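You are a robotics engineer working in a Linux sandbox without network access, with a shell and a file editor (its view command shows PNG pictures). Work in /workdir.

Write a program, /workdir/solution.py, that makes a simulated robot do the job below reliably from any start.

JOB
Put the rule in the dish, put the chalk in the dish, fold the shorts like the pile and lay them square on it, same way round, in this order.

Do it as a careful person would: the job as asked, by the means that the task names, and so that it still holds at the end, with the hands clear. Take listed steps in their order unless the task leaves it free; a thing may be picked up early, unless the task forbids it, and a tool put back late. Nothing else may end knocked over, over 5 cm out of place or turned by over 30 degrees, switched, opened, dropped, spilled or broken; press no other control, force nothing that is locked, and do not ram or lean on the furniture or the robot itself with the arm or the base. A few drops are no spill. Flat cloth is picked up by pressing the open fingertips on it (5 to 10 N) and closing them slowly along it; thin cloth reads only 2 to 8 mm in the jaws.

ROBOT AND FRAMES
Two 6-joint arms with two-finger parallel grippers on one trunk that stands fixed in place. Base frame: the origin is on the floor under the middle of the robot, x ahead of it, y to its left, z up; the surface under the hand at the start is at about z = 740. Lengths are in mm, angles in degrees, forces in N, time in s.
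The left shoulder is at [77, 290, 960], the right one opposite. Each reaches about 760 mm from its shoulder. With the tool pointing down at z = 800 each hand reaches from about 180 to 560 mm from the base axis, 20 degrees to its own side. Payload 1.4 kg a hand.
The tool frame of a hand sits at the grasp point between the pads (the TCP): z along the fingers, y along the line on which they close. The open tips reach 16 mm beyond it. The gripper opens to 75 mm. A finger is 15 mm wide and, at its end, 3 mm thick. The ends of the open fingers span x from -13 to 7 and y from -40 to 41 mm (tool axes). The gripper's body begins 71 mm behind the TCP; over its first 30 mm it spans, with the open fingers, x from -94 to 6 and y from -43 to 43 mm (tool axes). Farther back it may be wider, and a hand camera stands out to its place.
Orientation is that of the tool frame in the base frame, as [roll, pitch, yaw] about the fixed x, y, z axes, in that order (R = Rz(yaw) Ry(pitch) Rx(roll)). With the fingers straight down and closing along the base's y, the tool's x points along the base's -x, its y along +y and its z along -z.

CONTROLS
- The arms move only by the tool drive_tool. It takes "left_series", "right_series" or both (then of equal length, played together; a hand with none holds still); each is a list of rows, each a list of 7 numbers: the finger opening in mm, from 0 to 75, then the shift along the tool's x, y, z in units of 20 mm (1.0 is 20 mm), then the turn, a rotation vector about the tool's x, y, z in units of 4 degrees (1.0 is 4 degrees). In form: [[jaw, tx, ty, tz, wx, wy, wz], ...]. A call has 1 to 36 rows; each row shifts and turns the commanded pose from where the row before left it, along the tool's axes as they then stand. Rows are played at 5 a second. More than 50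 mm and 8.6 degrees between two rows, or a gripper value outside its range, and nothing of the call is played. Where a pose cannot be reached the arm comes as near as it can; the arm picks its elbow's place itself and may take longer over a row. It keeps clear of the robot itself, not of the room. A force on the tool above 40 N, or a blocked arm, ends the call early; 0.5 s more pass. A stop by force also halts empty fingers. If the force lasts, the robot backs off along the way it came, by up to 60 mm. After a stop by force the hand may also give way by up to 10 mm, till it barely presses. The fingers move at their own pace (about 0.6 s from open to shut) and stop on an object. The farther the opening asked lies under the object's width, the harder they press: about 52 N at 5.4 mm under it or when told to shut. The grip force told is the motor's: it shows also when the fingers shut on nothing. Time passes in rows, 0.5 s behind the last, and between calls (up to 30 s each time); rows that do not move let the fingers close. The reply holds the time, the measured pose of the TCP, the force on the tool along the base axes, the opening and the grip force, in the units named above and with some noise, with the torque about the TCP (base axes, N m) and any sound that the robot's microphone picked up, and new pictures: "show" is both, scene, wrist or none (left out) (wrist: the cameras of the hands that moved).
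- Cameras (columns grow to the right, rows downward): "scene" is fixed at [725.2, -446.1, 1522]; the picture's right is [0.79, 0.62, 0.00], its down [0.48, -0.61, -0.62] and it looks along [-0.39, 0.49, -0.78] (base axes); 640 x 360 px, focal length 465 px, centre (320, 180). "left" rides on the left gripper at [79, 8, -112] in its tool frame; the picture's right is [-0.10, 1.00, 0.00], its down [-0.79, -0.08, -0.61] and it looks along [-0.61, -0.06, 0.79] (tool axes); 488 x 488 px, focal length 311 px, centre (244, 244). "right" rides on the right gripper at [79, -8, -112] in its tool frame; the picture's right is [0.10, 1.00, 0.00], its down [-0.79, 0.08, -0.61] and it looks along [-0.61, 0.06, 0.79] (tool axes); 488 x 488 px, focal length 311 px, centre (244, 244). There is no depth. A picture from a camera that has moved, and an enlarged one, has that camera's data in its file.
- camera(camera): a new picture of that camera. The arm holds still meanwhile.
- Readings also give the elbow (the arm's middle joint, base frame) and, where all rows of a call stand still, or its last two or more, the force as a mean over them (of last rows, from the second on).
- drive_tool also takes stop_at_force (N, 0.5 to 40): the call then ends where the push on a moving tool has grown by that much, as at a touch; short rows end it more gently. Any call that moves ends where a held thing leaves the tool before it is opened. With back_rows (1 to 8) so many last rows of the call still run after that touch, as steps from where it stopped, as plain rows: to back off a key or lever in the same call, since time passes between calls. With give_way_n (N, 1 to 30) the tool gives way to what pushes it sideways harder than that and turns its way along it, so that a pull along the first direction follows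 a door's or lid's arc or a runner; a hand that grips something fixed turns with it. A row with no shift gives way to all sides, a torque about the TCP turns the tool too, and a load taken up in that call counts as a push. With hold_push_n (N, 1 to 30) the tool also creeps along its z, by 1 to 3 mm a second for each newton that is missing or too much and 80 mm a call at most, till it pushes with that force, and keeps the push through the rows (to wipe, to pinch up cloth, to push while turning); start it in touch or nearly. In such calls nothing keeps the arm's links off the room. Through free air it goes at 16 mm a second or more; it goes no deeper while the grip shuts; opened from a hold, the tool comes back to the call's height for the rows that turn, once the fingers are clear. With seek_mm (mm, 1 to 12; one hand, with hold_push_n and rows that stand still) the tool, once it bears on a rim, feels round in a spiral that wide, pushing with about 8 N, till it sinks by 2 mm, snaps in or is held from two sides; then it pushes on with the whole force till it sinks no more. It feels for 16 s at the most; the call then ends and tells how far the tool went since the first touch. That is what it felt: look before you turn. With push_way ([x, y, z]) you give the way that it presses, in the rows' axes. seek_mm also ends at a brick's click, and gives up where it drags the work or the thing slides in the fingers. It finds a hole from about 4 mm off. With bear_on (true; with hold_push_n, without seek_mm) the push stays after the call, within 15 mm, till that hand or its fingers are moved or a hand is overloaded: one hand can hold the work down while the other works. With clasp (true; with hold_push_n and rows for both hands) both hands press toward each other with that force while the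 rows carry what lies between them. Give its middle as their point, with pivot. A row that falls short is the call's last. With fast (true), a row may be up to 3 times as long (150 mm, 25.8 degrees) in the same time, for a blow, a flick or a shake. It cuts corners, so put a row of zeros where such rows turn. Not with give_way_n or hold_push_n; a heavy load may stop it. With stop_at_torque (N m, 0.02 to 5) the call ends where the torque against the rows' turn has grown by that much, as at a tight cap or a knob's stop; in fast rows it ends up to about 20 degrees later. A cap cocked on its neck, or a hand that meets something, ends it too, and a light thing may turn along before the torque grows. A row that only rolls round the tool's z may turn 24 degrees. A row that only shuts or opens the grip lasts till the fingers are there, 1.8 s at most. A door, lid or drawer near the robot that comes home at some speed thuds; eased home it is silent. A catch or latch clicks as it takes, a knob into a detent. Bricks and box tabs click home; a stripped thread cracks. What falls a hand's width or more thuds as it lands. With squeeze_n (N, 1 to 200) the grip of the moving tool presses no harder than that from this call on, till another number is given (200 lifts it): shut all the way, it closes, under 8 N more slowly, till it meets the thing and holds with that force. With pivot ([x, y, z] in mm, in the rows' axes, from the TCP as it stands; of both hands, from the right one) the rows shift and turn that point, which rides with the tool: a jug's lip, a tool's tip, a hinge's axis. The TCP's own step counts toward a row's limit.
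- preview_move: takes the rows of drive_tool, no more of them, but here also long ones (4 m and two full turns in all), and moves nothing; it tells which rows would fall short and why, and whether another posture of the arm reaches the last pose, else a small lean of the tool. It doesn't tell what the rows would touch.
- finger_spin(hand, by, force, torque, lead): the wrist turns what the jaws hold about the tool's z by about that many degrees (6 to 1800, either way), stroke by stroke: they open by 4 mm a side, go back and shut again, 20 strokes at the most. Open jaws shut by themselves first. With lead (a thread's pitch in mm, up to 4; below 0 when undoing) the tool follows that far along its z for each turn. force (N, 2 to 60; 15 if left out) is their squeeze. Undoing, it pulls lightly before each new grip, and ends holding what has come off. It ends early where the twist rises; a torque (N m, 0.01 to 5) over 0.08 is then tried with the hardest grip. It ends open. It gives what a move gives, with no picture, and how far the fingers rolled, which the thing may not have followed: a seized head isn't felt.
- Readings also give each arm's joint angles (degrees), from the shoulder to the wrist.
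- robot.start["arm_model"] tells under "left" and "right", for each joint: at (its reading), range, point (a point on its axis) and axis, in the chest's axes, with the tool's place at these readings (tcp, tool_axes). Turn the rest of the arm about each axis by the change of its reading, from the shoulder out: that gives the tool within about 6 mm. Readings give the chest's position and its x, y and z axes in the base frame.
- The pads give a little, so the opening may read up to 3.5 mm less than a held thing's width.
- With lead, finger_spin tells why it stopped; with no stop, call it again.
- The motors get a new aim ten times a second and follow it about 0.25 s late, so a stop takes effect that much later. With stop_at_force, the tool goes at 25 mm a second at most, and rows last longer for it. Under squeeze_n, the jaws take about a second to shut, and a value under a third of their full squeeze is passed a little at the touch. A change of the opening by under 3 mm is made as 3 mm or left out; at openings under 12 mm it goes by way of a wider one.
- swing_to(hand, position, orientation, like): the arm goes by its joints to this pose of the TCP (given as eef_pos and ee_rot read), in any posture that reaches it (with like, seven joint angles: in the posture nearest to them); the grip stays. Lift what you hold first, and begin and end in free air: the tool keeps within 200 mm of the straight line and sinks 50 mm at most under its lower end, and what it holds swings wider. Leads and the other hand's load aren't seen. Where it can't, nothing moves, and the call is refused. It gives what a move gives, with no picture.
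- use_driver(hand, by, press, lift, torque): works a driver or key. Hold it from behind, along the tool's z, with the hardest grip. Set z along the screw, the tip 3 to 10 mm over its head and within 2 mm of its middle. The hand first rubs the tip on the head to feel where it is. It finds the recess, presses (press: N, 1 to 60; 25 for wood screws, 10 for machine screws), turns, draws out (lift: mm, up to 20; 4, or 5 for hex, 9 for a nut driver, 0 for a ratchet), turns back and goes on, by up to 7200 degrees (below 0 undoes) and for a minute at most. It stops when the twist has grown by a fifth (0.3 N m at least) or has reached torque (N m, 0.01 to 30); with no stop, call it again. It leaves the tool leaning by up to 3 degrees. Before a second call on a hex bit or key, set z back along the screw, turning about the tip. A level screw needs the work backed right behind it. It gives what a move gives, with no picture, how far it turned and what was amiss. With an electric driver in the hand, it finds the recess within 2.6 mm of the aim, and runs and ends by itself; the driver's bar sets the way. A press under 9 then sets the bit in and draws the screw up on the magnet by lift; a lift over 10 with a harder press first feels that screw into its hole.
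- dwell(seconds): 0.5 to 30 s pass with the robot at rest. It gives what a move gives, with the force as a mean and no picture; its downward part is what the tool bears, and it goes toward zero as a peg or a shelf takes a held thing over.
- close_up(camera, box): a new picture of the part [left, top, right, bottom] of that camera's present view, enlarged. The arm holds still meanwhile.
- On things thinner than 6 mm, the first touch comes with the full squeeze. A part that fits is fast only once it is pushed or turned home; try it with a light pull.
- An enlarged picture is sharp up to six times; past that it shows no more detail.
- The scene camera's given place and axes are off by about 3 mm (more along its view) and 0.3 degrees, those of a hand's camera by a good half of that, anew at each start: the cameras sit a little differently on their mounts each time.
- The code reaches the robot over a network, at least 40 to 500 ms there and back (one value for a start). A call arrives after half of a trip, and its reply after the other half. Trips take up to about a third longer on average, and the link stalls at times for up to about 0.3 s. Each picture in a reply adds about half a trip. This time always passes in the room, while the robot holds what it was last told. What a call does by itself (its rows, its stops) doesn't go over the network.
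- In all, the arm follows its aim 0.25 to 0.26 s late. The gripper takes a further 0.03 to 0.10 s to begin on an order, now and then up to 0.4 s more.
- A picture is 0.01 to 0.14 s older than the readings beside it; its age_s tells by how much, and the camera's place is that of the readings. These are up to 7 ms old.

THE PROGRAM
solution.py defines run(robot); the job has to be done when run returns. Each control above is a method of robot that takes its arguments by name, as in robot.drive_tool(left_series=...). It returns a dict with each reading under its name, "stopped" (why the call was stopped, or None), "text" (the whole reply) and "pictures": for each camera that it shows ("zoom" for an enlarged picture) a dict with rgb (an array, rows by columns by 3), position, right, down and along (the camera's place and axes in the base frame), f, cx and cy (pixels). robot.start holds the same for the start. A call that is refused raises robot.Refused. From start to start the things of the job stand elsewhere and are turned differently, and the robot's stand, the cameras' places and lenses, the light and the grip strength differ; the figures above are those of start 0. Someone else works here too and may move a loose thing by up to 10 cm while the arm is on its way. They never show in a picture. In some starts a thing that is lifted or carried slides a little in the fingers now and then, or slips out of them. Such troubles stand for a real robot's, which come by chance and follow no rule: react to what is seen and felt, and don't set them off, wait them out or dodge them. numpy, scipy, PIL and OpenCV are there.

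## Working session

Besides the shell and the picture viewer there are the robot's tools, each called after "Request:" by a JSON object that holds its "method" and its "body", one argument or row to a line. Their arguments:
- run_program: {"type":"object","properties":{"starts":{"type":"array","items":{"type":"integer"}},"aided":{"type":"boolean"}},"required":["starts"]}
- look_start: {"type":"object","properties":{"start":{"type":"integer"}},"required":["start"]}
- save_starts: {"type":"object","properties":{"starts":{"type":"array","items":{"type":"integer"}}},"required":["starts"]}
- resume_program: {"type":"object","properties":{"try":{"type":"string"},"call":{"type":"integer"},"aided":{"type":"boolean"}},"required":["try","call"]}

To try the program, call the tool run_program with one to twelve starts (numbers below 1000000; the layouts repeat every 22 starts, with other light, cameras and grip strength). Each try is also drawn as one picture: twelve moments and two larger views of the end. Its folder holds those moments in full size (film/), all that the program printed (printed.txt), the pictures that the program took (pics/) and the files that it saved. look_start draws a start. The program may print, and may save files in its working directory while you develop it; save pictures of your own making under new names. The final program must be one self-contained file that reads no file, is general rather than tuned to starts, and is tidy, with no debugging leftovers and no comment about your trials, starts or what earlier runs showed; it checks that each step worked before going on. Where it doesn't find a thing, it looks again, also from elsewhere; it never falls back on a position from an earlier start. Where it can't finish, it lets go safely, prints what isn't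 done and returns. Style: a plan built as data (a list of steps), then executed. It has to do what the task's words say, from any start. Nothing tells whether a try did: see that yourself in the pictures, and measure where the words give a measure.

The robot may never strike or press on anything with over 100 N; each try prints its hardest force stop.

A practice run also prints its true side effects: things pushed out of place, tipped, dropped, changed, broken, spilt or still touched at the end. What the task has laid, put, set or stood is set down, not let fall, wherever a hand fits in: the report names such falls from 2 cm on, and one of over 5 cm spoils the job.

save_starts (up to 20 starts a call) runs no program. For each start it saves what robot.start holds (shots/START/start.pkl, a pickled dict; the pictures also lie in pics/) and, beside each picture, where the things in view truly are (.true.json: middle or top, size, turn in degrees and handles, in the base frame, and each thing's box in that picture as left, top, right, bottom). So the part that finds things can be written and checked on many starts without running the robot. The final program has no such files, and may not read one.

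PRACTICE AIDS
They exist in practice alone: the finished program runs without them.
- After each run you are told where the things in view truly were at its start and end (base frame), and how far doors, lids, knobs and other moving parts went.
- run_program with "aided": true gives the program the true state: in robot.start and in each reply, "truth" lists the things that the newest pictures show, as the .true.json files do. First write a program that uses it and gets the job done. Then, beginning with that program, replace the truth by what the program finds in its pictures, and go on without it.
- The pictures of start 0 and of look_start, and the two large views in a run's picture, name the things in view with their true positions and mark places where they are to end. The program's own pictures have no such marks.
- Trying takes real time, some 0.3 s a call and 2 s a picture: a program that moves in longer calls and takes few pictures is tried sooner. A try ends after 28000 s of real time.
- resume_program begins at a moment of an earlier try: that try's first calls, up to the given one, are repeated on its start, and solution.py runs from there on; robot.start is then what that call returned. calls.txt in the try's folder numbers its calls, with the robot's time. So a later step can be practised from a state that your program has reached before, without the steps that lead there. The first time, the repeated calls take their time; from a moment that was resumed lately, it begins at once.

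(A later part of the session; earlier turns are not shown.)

```bash
cd /workdir && cat src/e_things.py src/f_cloth.py
```

```text
# ---------------------------------------------------------------- looking the table over

class Job:
    """The hands, and what is known of the table."""

    def __init__(self, robot):
        self.hands = Hands(robot)
        self.places = {}      # last seen frame of each small thing
        self.in_dish = []     # those that have been put in the dish
        self.shorts = None    # their shape
        self.frame = None     # where they lie
        self.grips = {}       # where the hands are to take them
        self.pile = None


def look_at_corners(hands, outline, inset=110):
    sights = []
    for side, sign in zip(SIDES, (1, -1)):
        for ahead in (-1, 1):
            corner = raised(outline[(outline @ [ahead, sign]).argmax()], TABLE)
            sights += hands.look_at(side, corner, [-inset * ahead, -inset * sign, 330])
        hands.park(side)
    return sights


def survey(job):
    """Looks the table over from many postures, which also tells how far the arms' readings are off."""
    hands = job.hands
    hands.park(*SIDES)
    sights = hands.look('scene', *SIDES)
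    for side in SIDES:
        for view in SURVEY[side]:
            hands.travel(**{side: Pose(np.array(view[:3]), tool_axes(*view[3:]), 75)})
            sights += hands.look(side)
        hands.park(side)
    calibrate(sights)
    for inset in (110, 200):
        outline = next(iter(patches(sights)), None)
        if outline is None:
            raise Failed('no cloth is to be seen')
        sights += look_at_corners(hands, outline, inset)
        tree = cKDTree(patches(sights)[0])
        calibrate(sights, lambda points: tree.query(points)[0] < 15, (12, 8, 5, 5))
        job.shorts = Shorts(patches(sights)[0])
        if job.shorts.lie_open:
            job.frame = job.shorts.frame
            for thing in (RULE, CHALK, DISH):
                job.places[thing] = spot(sights, thing)
            return
    raise Failed('the shorts do not lie open and flat with their legs toward the robot')


# ---------------------------------------------------------------- rule and chalk

Hold = namedtuple('Hold', 'pitch along')


def spot(sights, thing, z=TABLE):
    """Where the nearest of the sights that show a thing whole has it, or None."""
    seen = [(norm(raised(frame.origin, z) - sight.place) / sight.focal, frame)
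            for sight in sights for frame in [sight.box(thing, z)] if frame]
    return min(seen, key=lambda pair: pair[0])[1] if seen else None


def find(job, *things):
    """Looks for things with the empty left hand where they were last seen, then with the scene camera too all over."""
    found = {}
    for thing in things:
        last = job.places[thing]
        targets = [(last.origin, [])] if last else []
        targets += [((x, y), ['scene']) for y in (200, -50) for x in (330, 600)]
        views = list(product(targets, ([-80, 0, 330], [60, -130, 330])))
        while thing not in found:
            if not views:
                raise Failed(f'the {thing.name} is not to be seen')
            (target, cameras), offset = views.pop(0)
            sights = job.hands.look_at('left', raised(target, TABLE), offset) + job.hands.look(*cameras)
            found.update({other: frame for other in things for frame in [spot(sights, other)] if frame})
    job.places.update(found)


def corners_in_dish(job, thing):
    """A thing's corners in the frame of the dish, or None if it does not lie within it."""
    corners = np.array([[1, 1], [1, -1], [-1, 1], [-1, -1]]) * [thing.length / 2, thing.width / 2]
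    corners = job.places[DISH].local(job.places[thing].world(corners))
    return corners if (np.abs(corners) < [DISH.length / 2 + 5, DISH.width / 2 + 3]).all() else None


def grasp(arm, frame, z, alongs=(0,), pitch=0.):
    """The least leaning pose whose fingers close across frame, and how it holds what lies there."""
    choices = []
    for way in (frame, frame.moved(turn=180)):
        for along in alongs:
            tip = raised(way.world([along, 0]), z)
            lean = arm.lean(tip, way.angle, pitch, level=3., floor=z + 20)
            if lean:
                pose = Pose(tip, tool_axes(way.angle, *lean), None)
                twist = np.degrees(arm.solve(tip, pose.axes)[0][5])
                cost = (lean[0] - pitch) ** 2 + 3 * lean[1] ** 2 + 2 * along ** 2 + (twist / 8) ** 2
                choices.append((cost, pose, Hold(lean[0], along)))
    if not choices:
        raise Failed(f'the left hand cannot reach {frame.origin.round()}')
    return min(choices, key=lambda choice: choice[0])[1:]


def pick_up(job, thing):
    """Closes in on a thing under the hand's eye and lifts it. Tells how it is held, or None."""
    hands, arm = job.hands, job.hands.arms['left']
    alongs = np.linspace(-1, 1, 7) * (thing.length / 2 - 12)
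    floor = TABLE + (0 if corners_in_dish(job, thing) is None else DISH_FLOOR)
    for _ in range(4):
        aimed = job.places[thing]
        pose, hold = grasp(arm, aimed, floor + GRIP_HEIGHT, alongs)
        tilt = abs(pose.axes[2, 1])
        hands.travel(left=backed(pose, 60, 60, 75))
        hands.move(dict(left=[backed(pose, 20, 20 + 40 * tilt)]), rest=2)
        sight = hands.look('left')[0]
        job.places[thing] = sight.box(thing, floor) or aimed
        if norm(job.places[thing].origin - aimed.origin) < 12:
            break
    if not sight.shows(thing, job.places[thing]):
        return None
    opening = thing.width + 28 - 12 * tilt
    pose = Pose(pose.tip + raised(job.places[thing].origin - aimed.origin, 0), pose.axes, opening)
    hands.settle(left=backed(pose, 0, 24 + tilt * opening / 2, opening))
    if not hands.move(dict(left=[backed(pose, 0, tilt * opening / 3)]), 10., stop_at_force=25):
        hands.grip('left', 0, 7, squeeze_n=30)
        lifted = backed(hands.aimed('left'), 0, CARRY_HEIGHT)
        if -5 < arm.width - thing.width < 10 and not hands.move(dict(left=[lifted]), 15.) and hands.holds('left', 10):
            return hold
    return None


def lower_into_dish(job, thing, side, hold):
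    """Carries the held thing low over the table and lowers it lengthwise into one side of the dish."""
    hands, arm = job.hands, job.hands.arms['left']
    start = hands.aimed('left')
    for _ in range(3):
        dish = job.places[DISH]
        outward_by = np.clip(PLATE[0] + DISH.length / 2 - dish.origin[0], 0, (DISH.length - thing.length) / 2 - 10)
        place = dish.moved(outward_by, side * DISH.width / 5.2)
        pose, placing = grasp(arm, place, TABLE + DISH_FLOOR + GRIP_HEIGHT, [hold.along], hold.pitch)
        dip = abs(np.sin(np.radians(hold.pitch - placing.pitch))) * (thing.length / 2 + abs(hold.along))
        stopped = hands.move(dict(left=[backed(pose, 0, CARRY_HEIGHT + dip)]), 22., by_joints=True, rest=2)
        if stopped or not hands.holds('left', 10):
            return
        if hands.look('left')[0].agrees(DISH, dish):
            job.places[thing] = place
            hands.settle(12., left=backed(pose, 0, 14 + dip))
            if dip > 4:
                # Held lightly, a slanting thing swivels flat in the fingers as its low end meets the dish.
                hands.move(dict(left=[backed(pose, 0, 3)]), 6., squeeze_n=6)
            return
        if hands.move(dict(left=[start]), 22., by_joints=True):
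            return
        watched = hands.look_at('right', raised(dish.origin, TABLE), [40, -280, 330]) + hands.look('scene', 'left')
        job.places[DISH] = spot(watched, DISH) or dish
        hands.park('right')


def put_in_dish(job, thing, leave_room):
    """Puts a thing in the dish, clear of what is there. With leave_room, it has to end in one half of it."""
    hands = job.hands
    for _ in range(7):
        find(job, DISH, thing, *job.in_dish)
        corners = corners_in_dish(job, thing)
        if corners is not None and (not leave_room or np.abs(corners[:, 1].mean()) > np.ptp(corners[:, 1]) / 2):
            job.in_dish.append(thing)
            return
        taken = sum(job.places[DISH].local(job.places[other].origin)[1] for other in job.in_dish)
        hold = pick_up(job, thing)
        if hold:
            lower_into_dish(job, thing, -1 if taken >= 0 else 1, hold)
        if hands.holds('left', 10):
            hands.touch('left', 4)
        hands.grip('left', max(hands.jaws['left'], thing.width + 12))
        hands.withdraw('left')
    raise Failed(f'the {thing.name} does not get into the dish')


def check_dish(job):
    """Makes sure that what was put in the dish still lies there."""
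    find(job, DISH, *job.in_dish)
    job.hands.park('left')
    for thing in job.in_dish:
        if corners_in_dish(job, thing) is None:
            raise Failed(f'the {thing.name} is no longer in the dish')


# ---------------------------------------------------------------- folding

# A place of the left side seam, how far the hand is turned there, and where that part of the shorts lies.
Grip = namedtuple('Grip', 'along yaw frame')


def pinch(hands, side, force, highest):
    """Presses the open fingertips on cloth, unless they land on something higher, and closes them along it."""
    hands.touch(side, force)
    if hands.pose(side).tip[2] > highest:
        return False
    hands.grip(side, 0, 5, squeeze_n=20, **hands.pressing(side, force))
    return hands.holds(side)


def carry(hands, stations, step):
    """Moves hands that hold cloth through stations (a pose for each), and makes sure that they still do."""
    sides = list(stations[0])
    for pace in (step, step / 2, step / 2):
        stopped = hands.move({side: [station[side] for station in stations] for side in sides}, pace)
        if not all(hands.holds(side, .3) for side in sides):
            raise Failed('the cloth has slipped out of the fingers')
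        if not stopped:
            return
        gaps = [sum(norm(station[side].tip - hands.pose(side).tip) for side in sides) for station in stations]
        stations = stations[np.argmin(gaps):]
    raise Failed('the cloth is held back')


def stroke(hands, side, start, shift):
    """Slides cloth over the table, by pressing open fingertips on it at the frame start."""
    pose = hands.arms[side].reach(raised(start.origin, TABLE + 18), start.angle, jaw=75, level=20.)
    hands.travel(**{side: backed(pose, 30, 60)})
    hands.settle(**{side: pose})
    goal = hands.pose(side).tip[:2] + shift
    hands.touch(side, 8)
    for _ in range(4):
        rest = goal - hands.pose(side).tip[:2]
        if rest @ shift < 3 * norm(shift):
            break
        hands.move({side: [shifted(hands.aimed(side), rest)]}, 6., **hands.pressing(side, 8))
    hands.move({side: [Pose(hands.pose(side).tip + 10 * UP, hands.aimed(side).axes, None)]}, 15.)
    hands.withdraw(side)


def seam_place(job, side, inset=0.):
    """The frame at the place of the left side seam that a hand is to take, or that far within."""
    along, yaw, frame = job.grips[side]
    return frame.moved(along, job.shorts.side(along), yaw).moved(v=-inset)


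def locate_grip(job, side, sights, off):
    """Fits a grip to its corner of the shorts, which is off by about that much, and keeps it in the hand's reach."""
    shorts, frame = job.shorts, job.grips[side].frame
    best = dict(left=shorts.hem + 55, right=shorts.waist - 72)[side]
    near = norm(shorts.points - [best, shorts.side(best)]) < 150
    frame = track(sights, frame, [(shorts.points[near], shorts.normals[near])], TABLE + 4, first_gate=off + 15,
                  trust=(off, off, off / 6))[0]
    for along, yaw in product(np.arange(best, 0, -4 * np.sign(best)), (0, 10, 20)):
        job.grips[side] = Grip(along, yaw, frame)
        place = seam_place(job, side, 10)
        lean = job.hands.arms[side].lean(raised(place.origin, TABLE + 18), place.angle, 30, -2,
                                         level=30., floor=TABLE + 28)
        if lean and lean[1] <= 0:
            return


def gap_to_dish(job):
    """How far the dish stands from the place of the left hand."""
    corners = np.array([[1, 1], [1, -1], [-1, -1], [-1, 1]]) * [DISH.length / 2, DISH.width / 2]
    rim = job.places[DISH].world(np.linspace(corners, np.roll(corners, 1, 0), 40).reshape(-1, 2))
    rim = seam_place(job, 'left').local(rim)
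    return rim[np.abs(rim[:, 0]) < 25, 1].min(initial=np.inf)


def make_room(job):
    """Finds the shorts anew, and slides them till both hands can get at their left side seam."""
    hands, shorts = job.hands, job.shorts
    for _ in range(7):
        hands.park(*SIDES)
        sights = look_at_corners(hands, job.frame.world(shorts.points))
        job.frame = track(sights, job.frame, [(shorts.points, shorts.normals)], TABLE + 4, first_gate=110)[0]
        job.places[DISH] = spot(sights, DISH) or job.places[DISH]
        for side in SIDES:
            job.grips[side] = Grip(0., 0., job.frame)
            locate_grip(job, side, sights, 30.)
        too_far, gap = shorts.waist - 112 - job.grips['right'].along, gap_to_dish(job)
        if too_far > 0:
            stroke(hands, 'left', job.frame.moved(-30, 75), -min(.6 * too_far + 10, 80) * job.frame.u)
        elif gap < FINGER_ROOM:
            stroke(hands, 'right', job.frame.moved(10, -70), (gap - FINGER_ROOM - 12) * job.frame.v)
        else:
            return
    raise Failed('the hands find no room at the side of the shorts')


def take_edge(job, side, pitch):
    """Pinches up the left side seam. Tells how much cloth there is between the grip and the middle line."""
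    hands = job.hands
    for more in (0, 0, 0, 11, 11):
        opening, depth = 56 + more, EDGE_BITE[side] + more

        def above():
            place = seam_place(job, side, depth - opening / 2)
            return hands.arms[side].reach(raised(place.origin, TABLE + 18), place.angle, pitch, -2, opening,
                                          level=30., floor=TABLE + 28)

        hands.travel(**{side: backed(above(), 30, 70, 75)})
        locate_grip(job, side, hands.look(side), 12.)
        hands.settle(**{side: above()})
        if pinch(hands, side, 7, TABLE + 14):
            hands.move({side: [backed(hands.aimed(side), 0, 25)]}, rest=2)
            if hands.holds(side, 1.5):
                return job.shorts.side(job.grips[side].along) - depth
        hands.grip(side, opening)
        hands.withdraw(side)
    raise Failed(f'the {side} hand gets no hold of the shorts')


def fold_lengthwise(job):
    """Lays the left half over the right half, by its side seam."""
    hands, shorts = job.hands, job.shorts
    span = {side: take_edge(job, side, pitch) for side, pitch in zip(SIDES, (-5, 30))}
    slack = dict(left=(-9, 5, 0), right=(13, -1, 0))

    def grips(frame, places, left_roll, *right_lean):
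        """The poses of both hands, at places (shift along the seam, v, height) in a frame."""
        tips = {side: raised(frame.world([job.grips[side].along + u, v]), TABLE + height)
                for side, (u, v, height) in places.items()}
        return {side: hands.arms[side].reach(tips[side], frame.angle + yaw, pitch, roll, short=100)
                for side, (yaw, pitch, roll) in zip(SIDES, ((0, 2, left_roll), right_lean))}

    def lifted(out, up, slope):
        """Both grips in one plane of that slope, the left one at these parts of its span."""
        way = np.array([0, np.cos(np.radians(slope)), np.sin(np.radians(slope))])
        return {side: span['left'] * np.array([0, out, up]) - (span['left'] - span[side]) * way for side in SIDES}

    def over(part):
        """That part of the way from above the middle line down to the right side seam."""
        arc = (1 + .4 * part * (1 - part)) * np.array([0, -part, 1 - part])
        return {side: (span[side] - 8) * arc + part * np.array(slack[side]) + 20 * UP for side in SIDES}

    # Lifting the seam slides the shorts to the left, where the left hand can follow them down again.
    # The right hand is turned outward meanwhile, so that the seam cannot catch on its camera.
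    goal = Frame(*FOLDING_PLACE)
    midway = Frame((job.frame.origin + goal.origin) / 2, (job.frame.angle + goal.angle) / 2)
    carry(hands, [grips(job.frame, lifted(1, .36, 20), -10, 18, 30, 0),
                  grips(midway, lifted(.85, .71, 45), -35, 24, 30, 0),
                  grips(goal, lifted(.63, .95, 62), -50, 28, 30, 0)], 30.)
    carry(hands, [grips(goal, over(part), -65, 28, 30, -5) for part in (0, .25, .5)], 25.)
    job.frame = track(hands.look(*SIDES, 'scene'), goal, [shorts.right_half()], TABLE + 4, first_gate=70)[0]
    carry(hands, [grips(job.frame, over(.75), -64, 24, 32, -15), grips(job.frame, over(1), -62, 20, 36, -25)], 15.)
    landing = grips(job.frame, over(1), -62, job.grips['right'].yaw + 4, 40, -25)
    hands.settle(**landing)

    # The strip that was in the jaws stands up: the open fingers stroke it outward and flat.
    lower_finger = dict(left=TABLE + 17, right=TABLE + 22)
    opened = {side: Pose(raised(pose.tip[:2], lower_finger[side] + 15 * abs(pose.axes[2, 1])), pose.axes, 30)
              for side, pose in landing.items()}
    hands.settle(**opened)
    hands.move({side: [shifted(pose, -70 * job.frame.v), shifted(pose, -80 * job.frame.v, 30)]
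                for side, pose in opened.items()}, 12.)
    hands.withdraw(*SIDES)
    hands.park(*SIDES)


def locate_halved(job):
    """Finds where the halved shorts lie, and makes sure that they are halved."""
    hands, shorts = job.hands, job.shorts
    sights = []
    for side, target, offset in (('right', [-120, -260], [60, 0]), ('right', [220, -170], [-120, -20]),
                                 ('left', [180, -20], [-100, 20]), ('left', [-100, -40], [40, 20])):
        sights += hands.look_at(side, raised(job.frame.world(target), TABLE), raised(offset @ job.frame.axes, 340))
        if target[0] * (side == 'right' or -1) > 0:
            hands.park(side)
    job.frame = track(sights, job.frame, [shorts.right_half()], TABLE + 4, first_gate=90)[0]
    outline = next((job.frame.local(patch) for patch in patches(sights, TABLE + 8)
                    if job.frame.local(patch.mean(0))[1] > -shorts.width), np.zeros((1, 2)))
    box = np.array([outline.min(0), outline.max(0)])
    if np.abs(box - [[shorts.hem, -shorts.width], [shorts.waist, 0]]).max() > 50:
        raise Failed('the shorts do not lie folded in half')


def make_way(job):
    """Slides the halved shorts away from the pile, if they lie too near it to be towed onto it."""
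    lack = TOW_ROOM + job.frame.local(job.pile.frame.origin)[1]
    if lack > 0:
        stroke(job.hands, 'left', job.frame.moved(120, -60), (lack + 50) * job.frame.v)
        job.hands.park('left')
        job.frame = job.frame.moved(0, .75 * (lack + 50), (lack + 50) / 10)
        locate_halved(job)


def fold_across(job):
    """Lifts the halved shorts by the crease till the legs hang, and lays them back on their legs."""
    hands, shorts, frame = job.hands, job.shorts, job.frame
    crease = shorts.waist - job.pile.length + 9
    legs = crease - shorts.hem
    places = dict(left=(crease + 3, -40), right=(crease - 3, 30 - shorts.side(crease)))
    pitch = dict(left=32, right=12)

    def grips(ahead, height, roll, jaw=None):
        return {side: hands.arms[side].reach(raised(frame.moved(u=ahead).world(places[side]), TABLE + height),
                                             frame.angle - 87, pitch[side], roll, jaw, level=1 + 20 * (roll == 0))
                for side in SIDES}

    hands.travel(**grips(0, 90, 0, 75))
    hands.settle(**grips(0, 28, 0))
    for side in SIDES:
        for _ in range(3):
            if pinch(hands, side, 12, TABLE + 30):
                break
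            hands.grip(side, 75)
            hands.settle(**{side: grips(0, 28, 0)[side]})
        else:
            raise Failed(f'the {side} hand gets no hold of the crease')
    carry(hands, [grips(ahead * legs, height * legs, roll)
                  for ahead, height, roll in ((.14, .3, 10), (.54, .7, 40), (.92, 1.06, 65))], 20.)
    carry(hands, [grips(ahead * legs, height * legs, roll)
                  for ahead, height, roll in ((.92, .93, 65), (.7, .75, 65), (.44, .5, 60), (.09, .14, 55))], 15.)
    hands.move(dict(left=[backed(hands.aimed('left'), 0, 5, 40)]), rest=3)
    hands.withdraw('left')
    # A first short pull takes up the slack for the tow.
    carry(hands, [dict(right=shifted(hands.aimed('right'), [-20, -20] @ frame.axes))], 15.)
    job.frame = frame.moved(shorts.waist - 25, -20)
```

```bash
cd /workdir && cat src/g_pile.py; cat dev/mk.sh dev/e27.py; cat dev/t53.py dev/score.py
```

```text
# ---------------------------------------------------------------- the pile
# Folded shorts have their frame where spine and waistband meet; u and v point away from them.

Pile = namedtuple('Pile', 'frame length top')


def straight_edges(shorts, spine=230):
    """That much of the spine of folded shorts, and the edge of their waistband."""
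    return [straight([-spine, 0], [-12, 0]), straight([0, -12], [0, 12 - shorts.side(shorts.waist - 15)])]


def measure_pile(job):
    """Finds the pile: where its top pair lies, which way round, and how long it is folded."""
    hands, height, sights = job.hands, TABLE + 24, []

    def outline():
        return next((patch for patch in patches(sights, height)
                     if job.frame.local(patch.mean(0))[1] < -job.shorts.width - 50), None)

    for target in ((430, -750), (430, -600), (620, -700), (280, -820)):
        sights += hands.look_at('right', raised(target, height), [-130, 30, 380])
        if outline() is not None:
            break
    else:
        raise Failed('the pile is not to be seen')
    for way in np.array([[1, 1], [1, -1], [-1, -1], [-1, 1]]):
        corner = outline()[(outline() @ way).argmax()]
        sights += hands.look_at('right', raised(corner - 40 * way, height), raised([-60, 40] - 50 * way, 360))
    middle, _, angle = cv2.minAreaRect(outline().astype(np.float32))
    # The folded pair leaves one corner of its rectangle empty: beside the waistband, away from the spine.
    frame = min((Frame(middle, wrap(angle + turn)) for turn in range(0, 360, 90)),
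                key=lambda frame: (frame.local(outline()) @ [1, -1]).max())
    if abs(wrap(frame.angle - job.frame.angle)) > 45:
        raise Failed('the pile is turned too far for the shorts to be laid on it the same way round')
    frame = frame.moved(*frame.local(outline()).max(0))
    for edge, offset in (([-130, -30], [-30, -100]), ([-30, -90], [-140, 0]), ([-40, -40], [-100, -90])):
        sights += hands.look_at('right', raised(frame.world(edge), height), raised(offset @ frame.axes, 330))
    frame, _, height = track(sights, frame, straight_edges(job.shorts), height - 4, rise=1.5, least_slope=.05)
    local = frame.local(outline())
    job.pile = Pile(frame.moved(3, 6, 1.3), 3 - np.median(local[outward(local)[:, 0] < -.9, 0]), height + 11)


def watch_folded(job, slant, trust, above=340):
    """Brings the frame of the towed shorts up to date, and tells how unsure it is.

    They swing more than they stretch, so trust is given along and across their diagonal of this slant.
    """
    hands, diagonal = job.hands, Frame([0, 0], slant)
    target, base = job.frame.world([-50, -60]), hands.arms['left'].base
    place = base + (target - base) * min(560 / norm(target - base), .9)
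    sights = hands.look_at('left', raised(target, TABLE), raised(place - target, above)) + hands.look('scene')
    edges = [tuple(map(diagonal.local, edge)) for edge in straight_edges(job.shorts, 150)]
    frame, unsure, _ = track(sights, job.frame.moved(turn=slant), edges, TABLE + 9, doubt=4., rise=3., trust=trust)
    job.frame = frame.moved(turn=-slant)
    return unsure


def locate_folded(job):
    """Finds the folded shorts, and makes sure that they are as long as those on the pile."""
    tip = job.hands.pose('right').tip
    for above in (340, 440, 260):
        unsure = watch_folded(job, heading(-job.frame.local(tip)), (40., 40., 5.), above)
        if unsure[:2].max() < 15 and abs(28 - job.frame.local(tip)[0] - job.pile.length) < 40:
            return
    raise Failed('the shorts do not lie folded like the pile')


def plan_tow(start, angle, grip, goal, base):
    """The way of a grip that tows folded shorts like a trailer into the goal frame: its points and their turn.

    grip is the place of the grip in the frame of the shorts. The pull sways to either side to steer them,
    but a wide sway, or one toward the end, warps them more than it turns them.
    """
    corners = np.array([[0, 0], [-280, 0], [-280, -290], [0, -200]])
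    progress = np.linspace(goal.local(start)[1], grip[1], 31)
    climb = np.diff(np.interp(progress, [-145, -65], [TRAILER_CLIMB, 0]))
    late = np.interp(progress[1:], [-230, -170], [1, 0])

    def tow(choice):
        length, sways = choice[0] / 30, np.interp(np.linspace(0, 4, 30), range(5), choice[1:])
        aside = np.sin(np.radians(sways))
        turns = climb + np.degrees(length * aside / (1 + .8 * aside ** 2) / TRAILER_LENGTH)
        pulls = np.radians(angle + np.cumsum(turns) - turns / 2 + heading(grip) + TRAILER_SKEW + sways)
        points = start + length * np.cumsum(np.c_[np.cos(pulls), np.sin(pulls)], axis=0)
        return points, angle + np.cumsum(turns), sways

    def faults(choice):
        points, angles, sways = tow(choice)
        misses = Frame(points[-1], angles[-1]).world(corners - grip) - goal.world(corners)
        u, v = goal.local(points).T
        foul = np.maximum(HEM_CLEARANCE - u, 0) * np.interp(v, [-70, -30, 10, 50], [0, 1, 1, 0])
        return np.r_[misses.ravel(), foul / 4, np.maximum(norm(points - base) - TOW_REACH, 0) / 2,
                     choice[1:] / 14, np.diff(choice[1:]) / 20, late * sways * np.sqrt(choice[0]) / 90]

    first = np.r_[norm(goal.world(grip) - start) + 1, np.zeros(5)]
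    return tow(least_squares(faults, first, bounds=([0] + [-55] * 5, [2000] + [55] * 5), x_scale=10.).x)[:2]


def tow_station(job, point, angle):
    """The pose of the towing hand at a point of its way: high enough to lift the crease over the pile's edge."""
    height = np.interp(-job.pile.frame.local(point)[1], [-190, -40, 120, 230],
                       [TABLE + 28, TABLE + 95, TABLE + 95, job.pile.top + 28])
    return dict(right=job.hands.arms['right'].reach(raised(point, height), angle - 88, 12, 55,
                                                    short=40, floor=height + 10, room=5))


def lay_on_pile(job):
    """Tows the folded shorts by the outer end of their crease up onto the pile, stretch by stretch."""
    hands, pile, swing = job.hands, job.pile.frame, 0.
    tip = hands.pose('right').tip
    grips = [job.frame.local(tip)]
    for _ in range(20):
        swing = max(swing, wrap(job.frame.angle - pile.angle))
        goal = pile.moved(*TOW_AIM).moved(v=-TOW_WARP * swing)
        slant = heading(-np.mean(grips, 0))
        grip = Frame([0, 0], slant).world([-norm(np.mean(grips, 0)) - 4, 0])
        points, angles = plan_tow(tip[:2], heading(job.frame.origin - tip[:2]) - slant, grip, goal,
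                                  hands.arms['right'].base)
        pace = norm(points[1] - points[0])
        is_last = pace * len(points) < 70
        end = (len(points) if is_last else int(min(70 / pace, len(points) / 2))) - 1
        stations = [tow_station(job, points[index], angles[index]) for index in range(end, -1, -int(20 / pace) - 1)]
        carry(hands, stations[::-1], 22.)
        if is_last:
            hands.settle(**stations[0])
            hands.move(dict(right=[backed(hands.aimed('right'), 0, 5, 40)]), rest=3)
            hands.withdraw('right')
            hands.park(*SIDES)
            return
        tip = hands.pose('right').tip
        angle = heading(Frame(points[end], angles[end]).world(-grip) - tip[:2]) - slant
        drawn_up = max(tip[2] - TABLE - 50, 0) / 2      # lifted cloth spans less ground
        job.frame = Frame(tip[:2], angle).moved(*grip * (drawn_up / norm(grip) - 1))
        if norm(job.frame.origin - pile.origin) > 110:
            watch_folded(job, slant, (8., 10., 3.))
            if tip[2] < TABLE + 45:
                grips.append(job.frame.local(tip))
    raise Failed('the shorts do not get onto the pile')


def check_pile(job):
    """Makes sure that the shorts lie square on the pile. Seen aslant across them, their edges hide those below."""
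    pile, height, sights = job.pile.frame, job.pile.top + 14, []
    for edge, offset in (([-130, -40], [0, -200]), ([-40, -100], [-200, 0]), ([-60, -60], [-170, -170])):
        sights += job.hands.look_at('right', raised(pile.world(edge), height), raised(offset @ pile.axes, 260))
    job.hands.park('right')
    frame, unsure, _ = track(sights, pile, straight_edges(job.shorts), height, rise=3., least_slope=.4)
    job.frame = frame.moved(6, 4, 2.2)      # seen so, the edges seem to lie this far within
    corners = [[0, 0], [-job.pile.length, 0], [0, -job.shorts.width]]
    if unsure[:2].max() > 15 or np.abs(pile.local(job.frame.world(corners)) - corners).max() > 33:
        raise Failed('the shorts do not lie square on the pile')


#!/bin/bash
cd /workdir; rm -f /tmp/variant_*; cat src/*.py dev/devlib.py "$@" > solution.py; python3 -m py_compile solution.py; date
def pile_truth(job):
    p = job.hands.robot.truth['pile1']; return Frame(p['centre'][:2], p['yaw'] + 90).moved(139, 158.5)
def ints(a): return np.round(a).astype(int).tolist()
def report2(job):
    t = job.hands.robot.truth['work shorts']; P = np.array(t['own_corners'] + [t['neck']]); f = Frame(P[4, :2], heading(P[4] - P[2]) - 90)
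    print('S2 result', f, 'corners', ints(f.local(np.array(t['corners']))), 'own', ints(f.local(P[:4])), 'top', t['top_z'])
def report4(job, tag):
    t = job.hands.robot.truth['work shorts']; f = pile_truth(job); g = job.pile.frame; P = np.array(t['own_corners'] + [t['neck']])
    print(tag, 'corners', ints(f.local(np.array(t['corners']))), 'own', ints(f.local(P)), 'z', ints(P[:, 2]), 'top', t['top_z'], '| seen', g.local(job.frame.origin), round(job.frame.angle - g.angle, 1), 'pile est', f.local(g.origin), round(g.angle - f.angle, 1), round(job.pile.length), 'pile', f)
_stroke = stroke
def stroke(hands, side, start, shift, *a):
    print('   need stroke', hands.robot.n(), side, start, shift, a); _stroke(hands, side, start, shift, *a)
_plan_tow = plan_tow
def plan_tow(start, angle, grip, goal, base):
    p, a = _plan_tow(start, angle, grip, goal, base); job = _job[0]; pace = norm(p[1] - p[0]); c = 30 if pace * 30 < 70 else int(min(70 / pace, 15))
    print('   tow', job.hands.robot.n(), 'grip', grip, 'to go', round(pace * 30), 'angle', round(a[c - 1], 1), 'end', round(a[-1] - job.pile.frame.angle, 1)); return p, a
def setup(v): pass
def body(job):
    setup(variant('a'))
    for k in range(getattr(job, 'done', 0), len(PLAN)):
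        step = PLAN[k]; name = step.action.__name__
        try: step.action(job, *step.arguments)
        finally:
            if name == 'check_pile':
                report4(job, 'LAID')
                job.hands.look_at('right', raised(job.pile.frame.world([-139, -158]), 780), [-40, 40, 400])
        job.done = k + 1
        if name in ('make_room', 'fold_lengthwise', 'fold_across'): snap(job, (480, -170, 750), 200)
        if name == 'lay_on_pile': snap(job, (*job.pile.frame.world([-130, -150]), 780), 200)
        if name == 'fold_lengthwise': report1(job)
        if name == 'fold_across': report2(job)
        print(name, job.frame, job.pile and job.pile[:3]); checkpoint(job, name)
exec(open('/workdir/dev/off.py').read())
import glob,re
for d in sys.argv[1:]:
    d='/workdir/runs/'+d.replace(':','_start')
    txt=open(d+'/my.txt').read()
    h=re.findall(r'track \d+ \S+ \S+ \S+ -> F\((.*?)\) .* truth (\[\[.*?\]\])\n(?:locate_halved|make_way)',txt)[-1]
    f=np.array(h[0].split(),float); f=Frame(f[:2],f[2])
    a=int(re.search(r'checkpoint make_way call (\d+)',txt)[1]); b=int(re.search(r'checkpoint fold_across call (\d+)',txt)[1]); L=pickle.load(open(d+'/log.pkl','rb'))
    print(d,h)
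    for i in range(a+1,b):
        n,kw,r=L[i]
        if 'true_tips' not in r: continue
        t=[x for x in r.get('truth',[]) if x['name']=='work shorts']
        s=f"{i} {''.join(k[0] for k in kw if 'series' in k)} {'push' if 'hold_push_n' in kw else '    '} "
        for side in SIDES:
            p,q=r['true_tips'][side]; s+=f"{np.r_[f.local(p),p[2]-740].round().astype(int)} aim{np.r_[f.local(q),q[2]-740].round().astype(int)} w{r[side+'_gripper_width']:.0f} F{np.round(f.axes@r[side+'_ft_force'][:2]).astype(int)} | "
        if t: s+=str(f.local(np.array(t[0]['own_corners']+[t[0]['neck']])).round().astype(int).tolist())
        print(s)
import sys,glob,re,numpy as np
R=[]
for d in sorted(sum([glob.glob('/workdir/runs/%s_start*'%a) for a in sys.argv[1:]],[]),key=lambda d:(d.split('/')[-1][:3],int(d.split('start')[-1]))):
    txt=open(d+'/my.txt').read(); m=re.search(r'LAID corners (\[\[.*?\]\]) own (\[\[.*?\]\]) z (\[.*?\]) top (\S+) \| seen (.*) pile est (.*)',txt); n=d.split('/')[-1].replace('_start',':')
    err=re.findall(r'Failed: .*|\w+Error.*',txt)
    if not m: print(n,'NOT LAID',err); continue
    C,O,Z=(np.array(eval(m[i])) for i in (1,2,3)); P=np.r_[C,O]; lo,hi=P.min(0),P.max(0)
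    e=np.array([hi[0],-278-lo[0],hi[1],-317-lo[1]]); size=e[::2]+e[1::2]; sp=C[np.argmax(C@[-1,1])]
    ang=(np.degrees(np.arctan2(*(O[4]-sp)[::-1]))+np.degrees(np.arctan2(*(O[4]-O[2])[::-1]))-90)/2
    s1=re.search(r'S1 result hem \[ *(\S+) +(\S+) *\] waist \[ *(\S+) +(\S+) *\]',txt); s2=re.search(r'S2 result .* own (\[\[.*?\]\])',txt)
    margin=min(15-e.max(),25+e.min(),25-abs(size).max())
    print('%-7s out waist %3d crease %3d spine %3d hem %3d | size %3d %3d ang %4.1f margin %3d | under %3d top %d neck %s | S1 %s S2hem %s | %s'%(n,*e,*size,ang,margin,np.hypot(*(O[0]-O[1])),float(m[4]),O[4],s1 and [round(float(x)) for x in s1.groups()],s2 and eval(s2[1])[1],m[6].replace('  ',' ')),*err)
    R.append([*e,*size,ang,margin])
print('mean',np.mean(R,0).round(1),'sd',np.std(R,0).round(1))
```

```bash
cd /workdir && python3 dev/score.py 057 | cut -c1-220; python3 dev/t53.py 057:203 | cut -c1-260
```

```text
057:199 out waist  -3 crease   1 spine  -4 hem   8 | size  -2   4 ang  3.0 margin   7 | under  40 top 804 neck [-17  -6] | S1 [16, 29, -9, 24] S2hem [-91, -319] | [-2.3 -2.6] 0.1 277 pile F(603.7 -597.6 -4.0)
057:202 out waist   4 crease  -2 spine  -6 hem  -4 | size   2 -10 ang  1.1 margin  11 | under  23 top 804 neck [-1 -6] | S1 [2, 16, -10, 11] S2hem [-74, -311] | [ 1.2 -1.6] -0.1 277 pile F(581.3 -642.2 -5.0)
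057:203 out waist   2 crease   5 spine  10 hem  10 | size   7  20 ang -3.1 margin   5 | under  43 top 820 neck [  1 -16] | S1 [15, 24, -19, -9] S2hem [-84, -314] | [ 7.7 -4.7] -0.7 274 pile F(610.6 -635.7 8.0)
057:205 out waist  12 crease   6 spine  -6 hem   7 | size  18   1 ang -3.0 margin   3 | under  31 top 804 neck [ 12 -20] | S1 [9, 6, -4, 11] S2hem [-75, -314] | [-0.5 -1.6] -0.2 278 pile F(587.5 -657.4 3.0)
057:206 out waist   4 crease   2 spine  13 hem   1 | size   6  14 ang  5.6 margin   2 | under  43 top 804 neck [-18   7] | S1 [12, 23, -17, 25] S2hem [-74, -311] | [ 1.8 -0.2] 0.1 277 pile F(593.2 -588.1 1.0)
057:209 out waist   3 crease   5 spine -15 hem  -8 | size   8 -23 ang -0.4 margin   2 | under  21 top 810 neck [  1 -24] | S1 [16, 1, -11, -21] S2hem [-83, -289] | [ 4.1 -2.5] 0.2 280 pile F(500.6 -643.7 7.0)
057:210 out waist  -2 crease  -3 spine -15 hem  10 | size  -5  -5 ang  1.1 margin   5 | under  23 top 812 neck [ -7 -15] | S1 [10, 5, -5, 14] S2hem [-68, -314] | [-6.4 0.6] 0.3 274 pile F(606.2 -710.2 -18.0)
057:211 out waist   6 crease -14 spine   0 hem   6 | size  -8   6 ang  4.4 margin   9 | under  43 top 808 neck [-11  -1] | S1 [8, 24, -17, 18] S2hem [-84, -316] | [-4.6 -3.5] 0.2 275 pile F(613.7 -573.0 -1.0)
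057:212 out waist   5 crease  -3 spine  -1 hem   1 | size   2   0 ang  3.4 margin  10 | under  20 top 803 neck [-8 -1] | S1 [8, 5, -7, 8] S2hem [-68, -312] | [12.9 7. ] 0.3 278 pile F(600.3 -678.2 -5.0)
057:216 out waist   0 crease   4 spine  -9 hem   0 | size   4  -9 ang  0.7 margin  11 | under  27 top 806 neck [ -5 -10] | S1 [16, 9, -10, 6] S2hem [-76, -310] | [ 1. -1.1] -0.5 276 pile F(646.3 -457.6 -7.0)
057:217 out waist   0 crease   4 spine  -6 hem -12 | size   4 -18 ang  0.1 margin   7 | under  15 top 803 neck [ -1 -15] | S1 [17, -7, -7, -12] S2hem [-77, -296] | [ 7.1 -0.2] -0.5 275 pile F(525.4 -639.7 2.0)
057:218 out waist   4 crease  -4 spine   1 hem  -6 | size   0  -5 ang  2.0 margin  11 | under  18 top 802 neck [-8 -8] | S1 [16, 1, -16, -13] S2hem [-69, -293] | [-5.3 -0.7] -0.8 275 pile F(542.4 -634.7 2.0)
mean [ 2.9  0.1 -3.2  1.1  3.  -2.1  1.2  6.9] sd [ 3.8  5.5  8.2  7.1  6.4 11.8  2.6  3.4]
/workdir/runs/057_start203 ('453.1 -18.9 1.9', '[[-184, -288], [-198, -313], [282, -195], [262, -205], [281, -14]]')
168 lr      [ 22 -36  91] aim[ 27 -40  90] w75 F[-6  4] | [  20 -253   91] aim[  20 -254   90] w75 F[6 0] | [[-184, -288], [-199, -313], [282, -196], [262, -205], [281, -14]]
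169 lr      [ 22 -38  30] aim[ 27 -40  28] w75 F[0 1] | [  23 -253   33] aim[  20 -254   28] w75 F[-1 -1] | [[-184, -288], [-199, -313], [282, -196], [262, -205], [281, -14]]
170 lr      [ 26 -40  28] aim[ 27 -40  28] w75 F[-6  5] | [  21 -253   30] aim[  20 -254   28] w75 F[1 0] | [[-184, -288], [-199, -313], [282, -196], [262, -204], [281, -14]]
171 l push [ 25 -38  14] aim[ 27 -40  14] w75 F[0 0] | [  21 -253   30] aim[  20 -254   28] w75 F[ 0 -1] | [[-184, -288], [-199, -313], [282, -196], [262, -204], [281, -14]]
172 l push [ 26 -42   6] aim[ 27 -40   5] w75 F[-4  4] | [  21 -253   29] aim[  20 -254   28] w75 F[-1 -1] | [[-184, -287], [-199, -312], [282, -196], [262, -204], [281, -14]]
173 l push [ 27 -44   5] aim[ 27 -40   5] w75 F[-5  3] | [  21 -253   29] aim[  20 -254   28] w75 F[-1  0] | [[-184, -287], [-199, -312], [283, -196], [263, -204], [280, -14]]
174 l push [ 32 -55   5] aim[ 27 -40   4] w8 F[-6  4] | [  21 -253   29] aim[  20 -254   28] w75 F[0 0] | [[-184, -275], [-200, -298], [279, -184], [260, -194], [257, -7]]
175 r push [ 32 -55   5] aim[ 27 -40   4] w8 F[-5  4] | [  20 -253   15] aim[  20 -254   15] w75 F[-1 -1] | [[-184, -275], [-200, -298], [279, -184], [260, -194], [257, -7]]
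176 r push [ 32 -55   5] aim[ 27 -40   4] w8 F[-5  4] | [  20 -253    2] aim[  20 -254    2] w75 F[1 0] | [[-184, -275], [-200, -298], [279, -184], [260, -194], [257, -7]]
177 r push [ 32 -55   5] aim[ 27 -40   4] w8 F[-5  2] | [  20 -253    1] aim[  20 -254    1] w75 F[-1 -1] | [[-184, -275], [-200, -298], [279, -184], [260, -194], [257, -7]]
178 r push [ 32 -55   5] aim[ 27 -40   4] w8 F[-4  3] | [  26 -251    1] aim[  20 -254    1] w11 F[2 0] | [[-147, -292], [-159, -317], [263, -204], [244, -212], [258, -23]]
179 lr      [211 -41 196] aim[219 -40 222] w7 F[-7  5] | [ 207 -252  204] aim[ 213 -254  222] w8 F[-7  2] | [[166, -293], [208, -318], [263, -198], [262, -203], [298, -20]]
180 lr      [ 45 -43  16] aim[ 45 -40  29] w7 F[0 0] | [  38 -252   20] aim[  39 -254   29] w8 F[1 1] | [[170, -306], [195, -320], [268, -185], [256, -190], [251, 0]]
181 l      [ 46 -41  20] aim[ 45 -40  34] w40 F[ 3 -3] | [  39 -252   21] aim[  39 -254   29] w8 F[0 0] | [[170, -306], [196, -320], [268, -185], [256, -190], [251, 1]]
182 l      [  3 -12 118] aim[  2 -10 133] w40 F[ 3 -3] | [  39 -252   21] aim[  39 -254   29] w8 F[1 0] | [[170, -306], [196, -320], [268, -185], [255, -189], [251, 1]]
183 r      [  1 -10 115] aim[  2 -10 133] w40 F[2 0] | [  18 -274   19] aim[  19 -274   29] w8 F[2 2] | [[154, -325], [180, -339], [250, -205], [236, -208], [231, -19]]
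```

```bash
cd /workdir && for d in runs/057_start*; do s=${d##*start}; echo == $s; python3 dev/t53.py 057:$s | grep " l push" | cut -c1-60,110-260; done
```

```text
== 199
169 l push [ 23 -39  14] aim[ 24 -40  14] w75 F[-2  0] | [  [[-168, -288], [-183, -317], [295, -196], [287, -172], [294, -1]]
170 l push [ 25 -43   6] aim[ 24 -40   6] w75 F[-6  4] | [  [[-168, -288], [-183, -317], [296, -197], [287, -173], [294, -1]]
171 l push [ 25 -46   5] aim[ 24 -40   5] w75 F[-5  5] | [  [[-168, -288], [-183, -317], [296, -197], [288, -173], [293, 0]]
172 l push [ 33 -57   4] aim[ 24 -40   6] w11 F[-1  1] | [  [[-168, -272], [-185, -299], [292, -190], [282, -165], [272, 7]]
== 202
189 l push [ 21 -41  16] aim[ 24 -40  16] w75 F[0 0] | [  1982, -299], [-184, -315], [296, -196], [286, -185], [295, -1]]
190 l push [ 22 -44   6] aim[ 24 -40   6] w75 F[-7  4] | [  [[-182, -299], [-184, -315], [296, -196], [287, -185], [294, -1]]
191 l push [ 23 -46   5] aim[ 24 -40   5] w75 F[-6  5] | [  [[-182, -299], [-184, -315], [296, -196], [287, -186], [293, -1]]
192 l push [ 31 -60   4] aim[ 24 -40   5] w12 F[0 1] | [  1883, -281], [-186, -296], [292, -188], [282, -178], [269, 7]]
== 203
171 l push [ 25 -38  14] aim[ 27 -40  14] w75 F[0 0] | [  21-184, -288], [-199, -313], [282, -196], [262, -204], [281, -14]]
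172 l push [ 26 -42   6] aim[ 27 -40   5] w75 F[-4  4] | [  [[-184, -287], [-199, -312], [282, -196], [262, -204], [281, -14]]
173 l push [ 27 -44   5] aim[ 27 -40   5] w75 F[-5  3] | [  [[-184, -287], [-199, -312], [283, -196], [263, -204], [280, -14]]
174 l push [ 32 -55   5] aim[ 27 -40   4] w8 F[-6  4] | [  2184, -275], [-200, -298], [279, -184], [260, -194], [257, -7]]
== 205
187 l push [ 21 -39  14] aim[ 23 -40  14] w75 F[-1  0] | [  [[-174, -308], [-183, -314], [297, -196], [292, -185], [296, 0]]
188 l push [ 23 -41   4] aim[ 23 -40   4] w75 F[-2  2] | [  -174, -308], [-183, -314], [297, -196], [292, -185], [295, 0]]
189 l push [ 24 -45   3] aim[ 23 -40   3] w75 F[-3  4] | [  [[-173, -307], [-183, -314], [297, -196], [293, -186], [294, 0]]
190 l push [ 31 -58   3] aim[ 23 -40   4] w9 F[-5  3] | [  1[-177, -288], [-186, -294], [292, -187], [287, -176], [270, 8]]
== 206
171 l push [ 22 -40  15] aim[ 24 -40  15] w75 F[-1  0] | [  [[-175, -294], [-186, -318], [291, -194], [273, -171], [290, -2]]
172 l push [ 25 -43   8] aim[ 24 -40   8] w75 F[-3  3] | [  [[-175, -293], [-186, -318], [292, -195], [274, -171], [290, -1]]
173 l push [ 26 -45   7] aim[ 24 -40   7] w75 F[-7  6] | [  [[-175, -293], [-186, -318], [293, -195], [275, -171], [290, -1]]
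174 l push [ 33 -57   7] aim[ 24 -40   7] w11 F[ 2 -1] | [  [[-176, -277], [-187, -301], [290, -188], [270, -166], [269, 5]]
== 209
179 l push [ 19 -39  14] aim[ 20 -40  14] w75 F[-1  0] | [  [[-171, -317], [-187, -318], [292, -196], [281, -217], [289, -24]]
180 l push [ 23 -43   6] aim[ 20 -40   6] w75 F[-7  4] | [  [[-171, -316], [-187, -318], [292, -196], [281, -217], [288, -24]]
181 l push [ 25 -46   4] aim[ 20 -40   5] w75 F[-6  3] | [  [[-171, -315], [-187, -317], [293, -196], [282, -217], [288, -24]]
182 l push [ 39 -56   4] aim[ 20 -40   4] w11 F[1 0] | [  15-172, -288], [-187, -286], [294, -194], [284, -215], [281, -22]]
== 210
192 l push [ 25 -41  15] aim[ 25 -40  15] w75 F[-1  1] | [  [[-171, -314], [-181, -319], [299, -196], [293, -182], [296, 0]]
193 l push [ 26 -43   4] aim[ 25 -40   4] w75 F[-6  4] | [  [[-171, -314], [-181, -319], [299, -196], [293, -183], [296, 0]]
194 l push [ 26 -46   3] aim[ 25 -40   4] w75 F[-5  3] | [  -171, -313], [-181, -319], [299, -197], [293, -183], [295, 0]]
195 l push [ 34 -58   3] aim[ 25 -40   4] w11 F[1 1] | [  19-172, -299], [-182, -302], [295, -189], [289, -176], [275, 4]]
== 211
171 l push [ 22 -40  14] aim[ 23 -40  14] w74 F[0 0] | [  1974, -293], [-181, -317], [297, -192], [279, -175], [293, 6]]
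172 l push [ 24 -42   4] aim[ 23 -40   4] w74 F[-5  4] | [  -174, -292], [-181, -317], [298, -192], [279, -176], [293, 6]]
173 l push [ 26 -43   3] aim[ 23 -40   3] w74 F[-6  5] | [  [[-174, -292], [-181, -316], [298, -192], [280, -176], [293, 6]]
174 l push [ 35 -55   3] aim[ 23 -40   4] w12 F[-2  2] | [  [[-172, -274], [-182, -297], [297, -186], [277, -171], [274, 11]]
== 212
188 l push [ 22 -40  15] aim[ 23 -40  15] w75 F[-1  1] | [  -187, -316], [-195, -321], [284, -203], [277, -195], [283, -7]]
189 l push [ 23 -42   4] aim[ 23 -40   4] w75 F[-2  3] | [  -187, -316], [-195, -321], [284, -203], [278, -195], [283, -8]]
190 l push [ 24 -46   3] aim[ 23 -40   3] w75 F[-6  5] | [  [[-187, -316], [-195, -321], [285, -203], [278, -195], [282, -7]]
191 l push [ 33 -58   3] aim[ 23 -40   4] w10 F[-2  1] | [  [[-190, -303], [-198, -305], [281, -195], [273, -188], [260, -2]]
== 216
211 l push [ 24 -40  15] aim[ 26 -40  15] w75 F[0 0] | [  1970, -304], [-187, -315], [291, -195], [280, -188], [287, -2]]
212 l push [ 23 -43   5] aim[ 26 -40   5] w75 F[-4  2] | [  -170, -304], [-187, -315], [291, -195], [280, -188], [287, -2]]
213 l push [ 24 -44   4] aim[ 26 -40   4] w75 F[-3  2] | [  -170, -304], [-187, -314], [292, -195], [281, -188], [286, -2]]
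214 l push [ 33 -54   4] aim[ 26 -40   4] w12 F[1 0] | [  19-172, -288], [-190, -295], [288, -186], [278, -180], [267, 7]]
== 217
173 l push [ 20 -38  14] aim[ 26 -40  14] w75 F[-1 -1] | [  -176, -316], [-193, -309], [288, -193], [281, -205], [287, -13]]
174 l push [ 23 -41   5] aim[ 26 -40   5] w75 F[-3  1] | [  -176, -316], [-193, -309], [288, -193], [282, -206], [286, -14]]
175 l push [ 25 -44   4] aim[ 26 -40   4] w75 F[-4  2] | [  -176, -315], [-192, -308], [289, -193], [283, -206], [285, -14]]
176 l push [ 35 -56   5] aim[ 26 -40   4] w9 F[ 2 -1] | [  2176, -294], [-191, -282], [287, -186], [281, -199], [269, -7]]
== 218
171 l push [ 24 -40  14] aim[ 25 -40  14] w75 F[0 1] | [  2065, -314], [-181, -315], [297, -193], [281, -206], [295, -15]]
172 l push [ 25 -44   4] aim[ 25 -40   4] w75 F[-5  3] | [  [[-165, -313], [-181, -315], [297, -193], [281, -206], [295, -15]]
173 l push [ 26 -46   3] aim[ 25 -40   3] w75 F[-2  3] | [  [[-165, -313], [-181, -315], [298, -193], [281, -206], [294, -15]]
174 l push [ 36 -59   2] aim[ 25 -40   3] w11 F[-4  4] | [  [[-167, -297], [-183, -296], [295, -185], [280, -199], [274, -7]]
```

```bash
cd /workdir && cat dev/pv.py; ls runs/057_start203 runs/057_start203/pics | tail -60; grep -n "checkpoint\|S2 result\|S1 result\|LAID" runs/057_start203/my.txt | cut -c1-260
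```

```text
# python3 dev/pv.py run cols width call[:cam] ...
import sys,pickle,numpy as np,cv2
L=pickle.load(open(sys.argv[1]+'/log.pkl','rb')); cols,w=int(sys.argv[2]),int(sys.argv[3]); T=[]
sel=[]
for a in sys.argv[4:]:
    if '-' in a:
        a,*cam=a.split(':'); x,y=map(int,a.split('-')); sel+=[(i,c) for i in range(x,min(y+1,len(L))) for c in L[i][2].get('pictures',{}) if not cam or c in cam[0].split(',')]
    else: sel+=[(int(a),c) for c in L[int(a)][2].get('pictures',{})]
for i,c in sel:
    im=L[i][2]['pictures'][c]['rgb']; im=cv2.resize(im,(w,int(w*im.shape[0]/im.shape[1])),interpolation=cv2.INTER_AREA); cv2.putText(im,f'{i} {c}',(3,14),0,.45,(255,255,0),1); T.append(im)
rows=[]
for k in range(0,len(T),cols):
    r=T[k:k+cols]; h=max(t.shape[0] for t in r); r=[np.pad(t,((0,h-t.shape[0]),(0,0),(0,0))) for t in r]; rows.append(np.hstack(r+[np.zeros((h,w,3),np.uint8)]*(cols-len(r))))
cv2.imwrite('/workdir/view/s.png',np.vstack(rows)[...,::-1]); print(len(T))
193_right.json
193_right.png
195_right.json
195_right.png
197_right.json
197_right.png
219_zoom.json
219_zoom.png
222_left.json
222_left.png
223_scene.json
223_scene.png
227_left.json
227_left.png
228_scene.json
228_scene.png
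231_left.json
231_left.png
232_scene.json
232_scene.png
235_left.json
235_left.png
236_scene.json
236_scene.png
239_left.json
239_left.png
240_scene.json
240_scene.png
243_left.json
243_left.png
244_scene.json
244_scene.png
247_left.json
247_left.png
248_scene.json
248_scene.png
251_left.json
251_left.png
252_scene.json
252_scene.png
255_left.json
255_left.png
256_scene.json
256_scene.png
259_left.json
259_left.png
260_scene.json
260_scene.png
269_zoom.json
269_zoom.png
273_right.json
273_right.png
275_right.json
275_right.png
277_right.json
277_right.png
280_right.json
280_right.png
283_left.json
283_left.png
2:== checkpoint survey call 49 clock 103.5 real 89
4:== checkpoint put_in_dish call 70 clock 146.6 real 125
6:== checkpoint put_in_dish call 91 clock 187.2 real 152
11:== checkpoint make_room call 105 clock 218.2 real 179
15:S1 result hem [14.8 24.5] waist [-19.3  -9.4] z [769. 743. 744. 766.] top 770.0
17:== checkpoint fold_lengthwise call 138 clock 290.2 real 626
20:== checkpoint locate_halved call 149 clock 318.1 real 654
23:== checkpoint measure_pile call 166 clock 341.3 real 683
25:== checkpoint make_way call 167 clock 342.4 real 684
26:S2 result F(685.0 -30.0 7.7) corners [[-266, -252], [-84, -314], [0, 0], [-231, 16]] own [[-108, -297], [-84, -314], [0, -187], [-14, -189]] top 786.0
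28:== checkpoint fold_across call 185 clock 390.2 real 1086
31:== checkpoint locate_folded call 189 clock 399.5 real 1151
54:== checkpoint lay_on_pile call 235 clock 462.4 real 1541
56:LAID corners [[-283, -253], [-88, -327], [1, -13], [-229, 10]] own [[-86, -284], [-88, -327], [2, -199], [-16, -205], [1, -16]] z [773, 770, 774, 801, 790] top 820.0 | seen [  8.5 -19.5] -4.1 pile est [ 7.7 -4.7] -0.7 274 pile F(610.6 -635.7 8.0)
58:== checkpoint check_pile call 245 clock 481.6 real 1551
60:== checkpoint check_dish call 249 clock 488.0 real 1555
```

```bash
cd /workdir && python3 dev/pv.py runs/057_start203 3 480 139-139 184-190 236-245
```

```text
7
```

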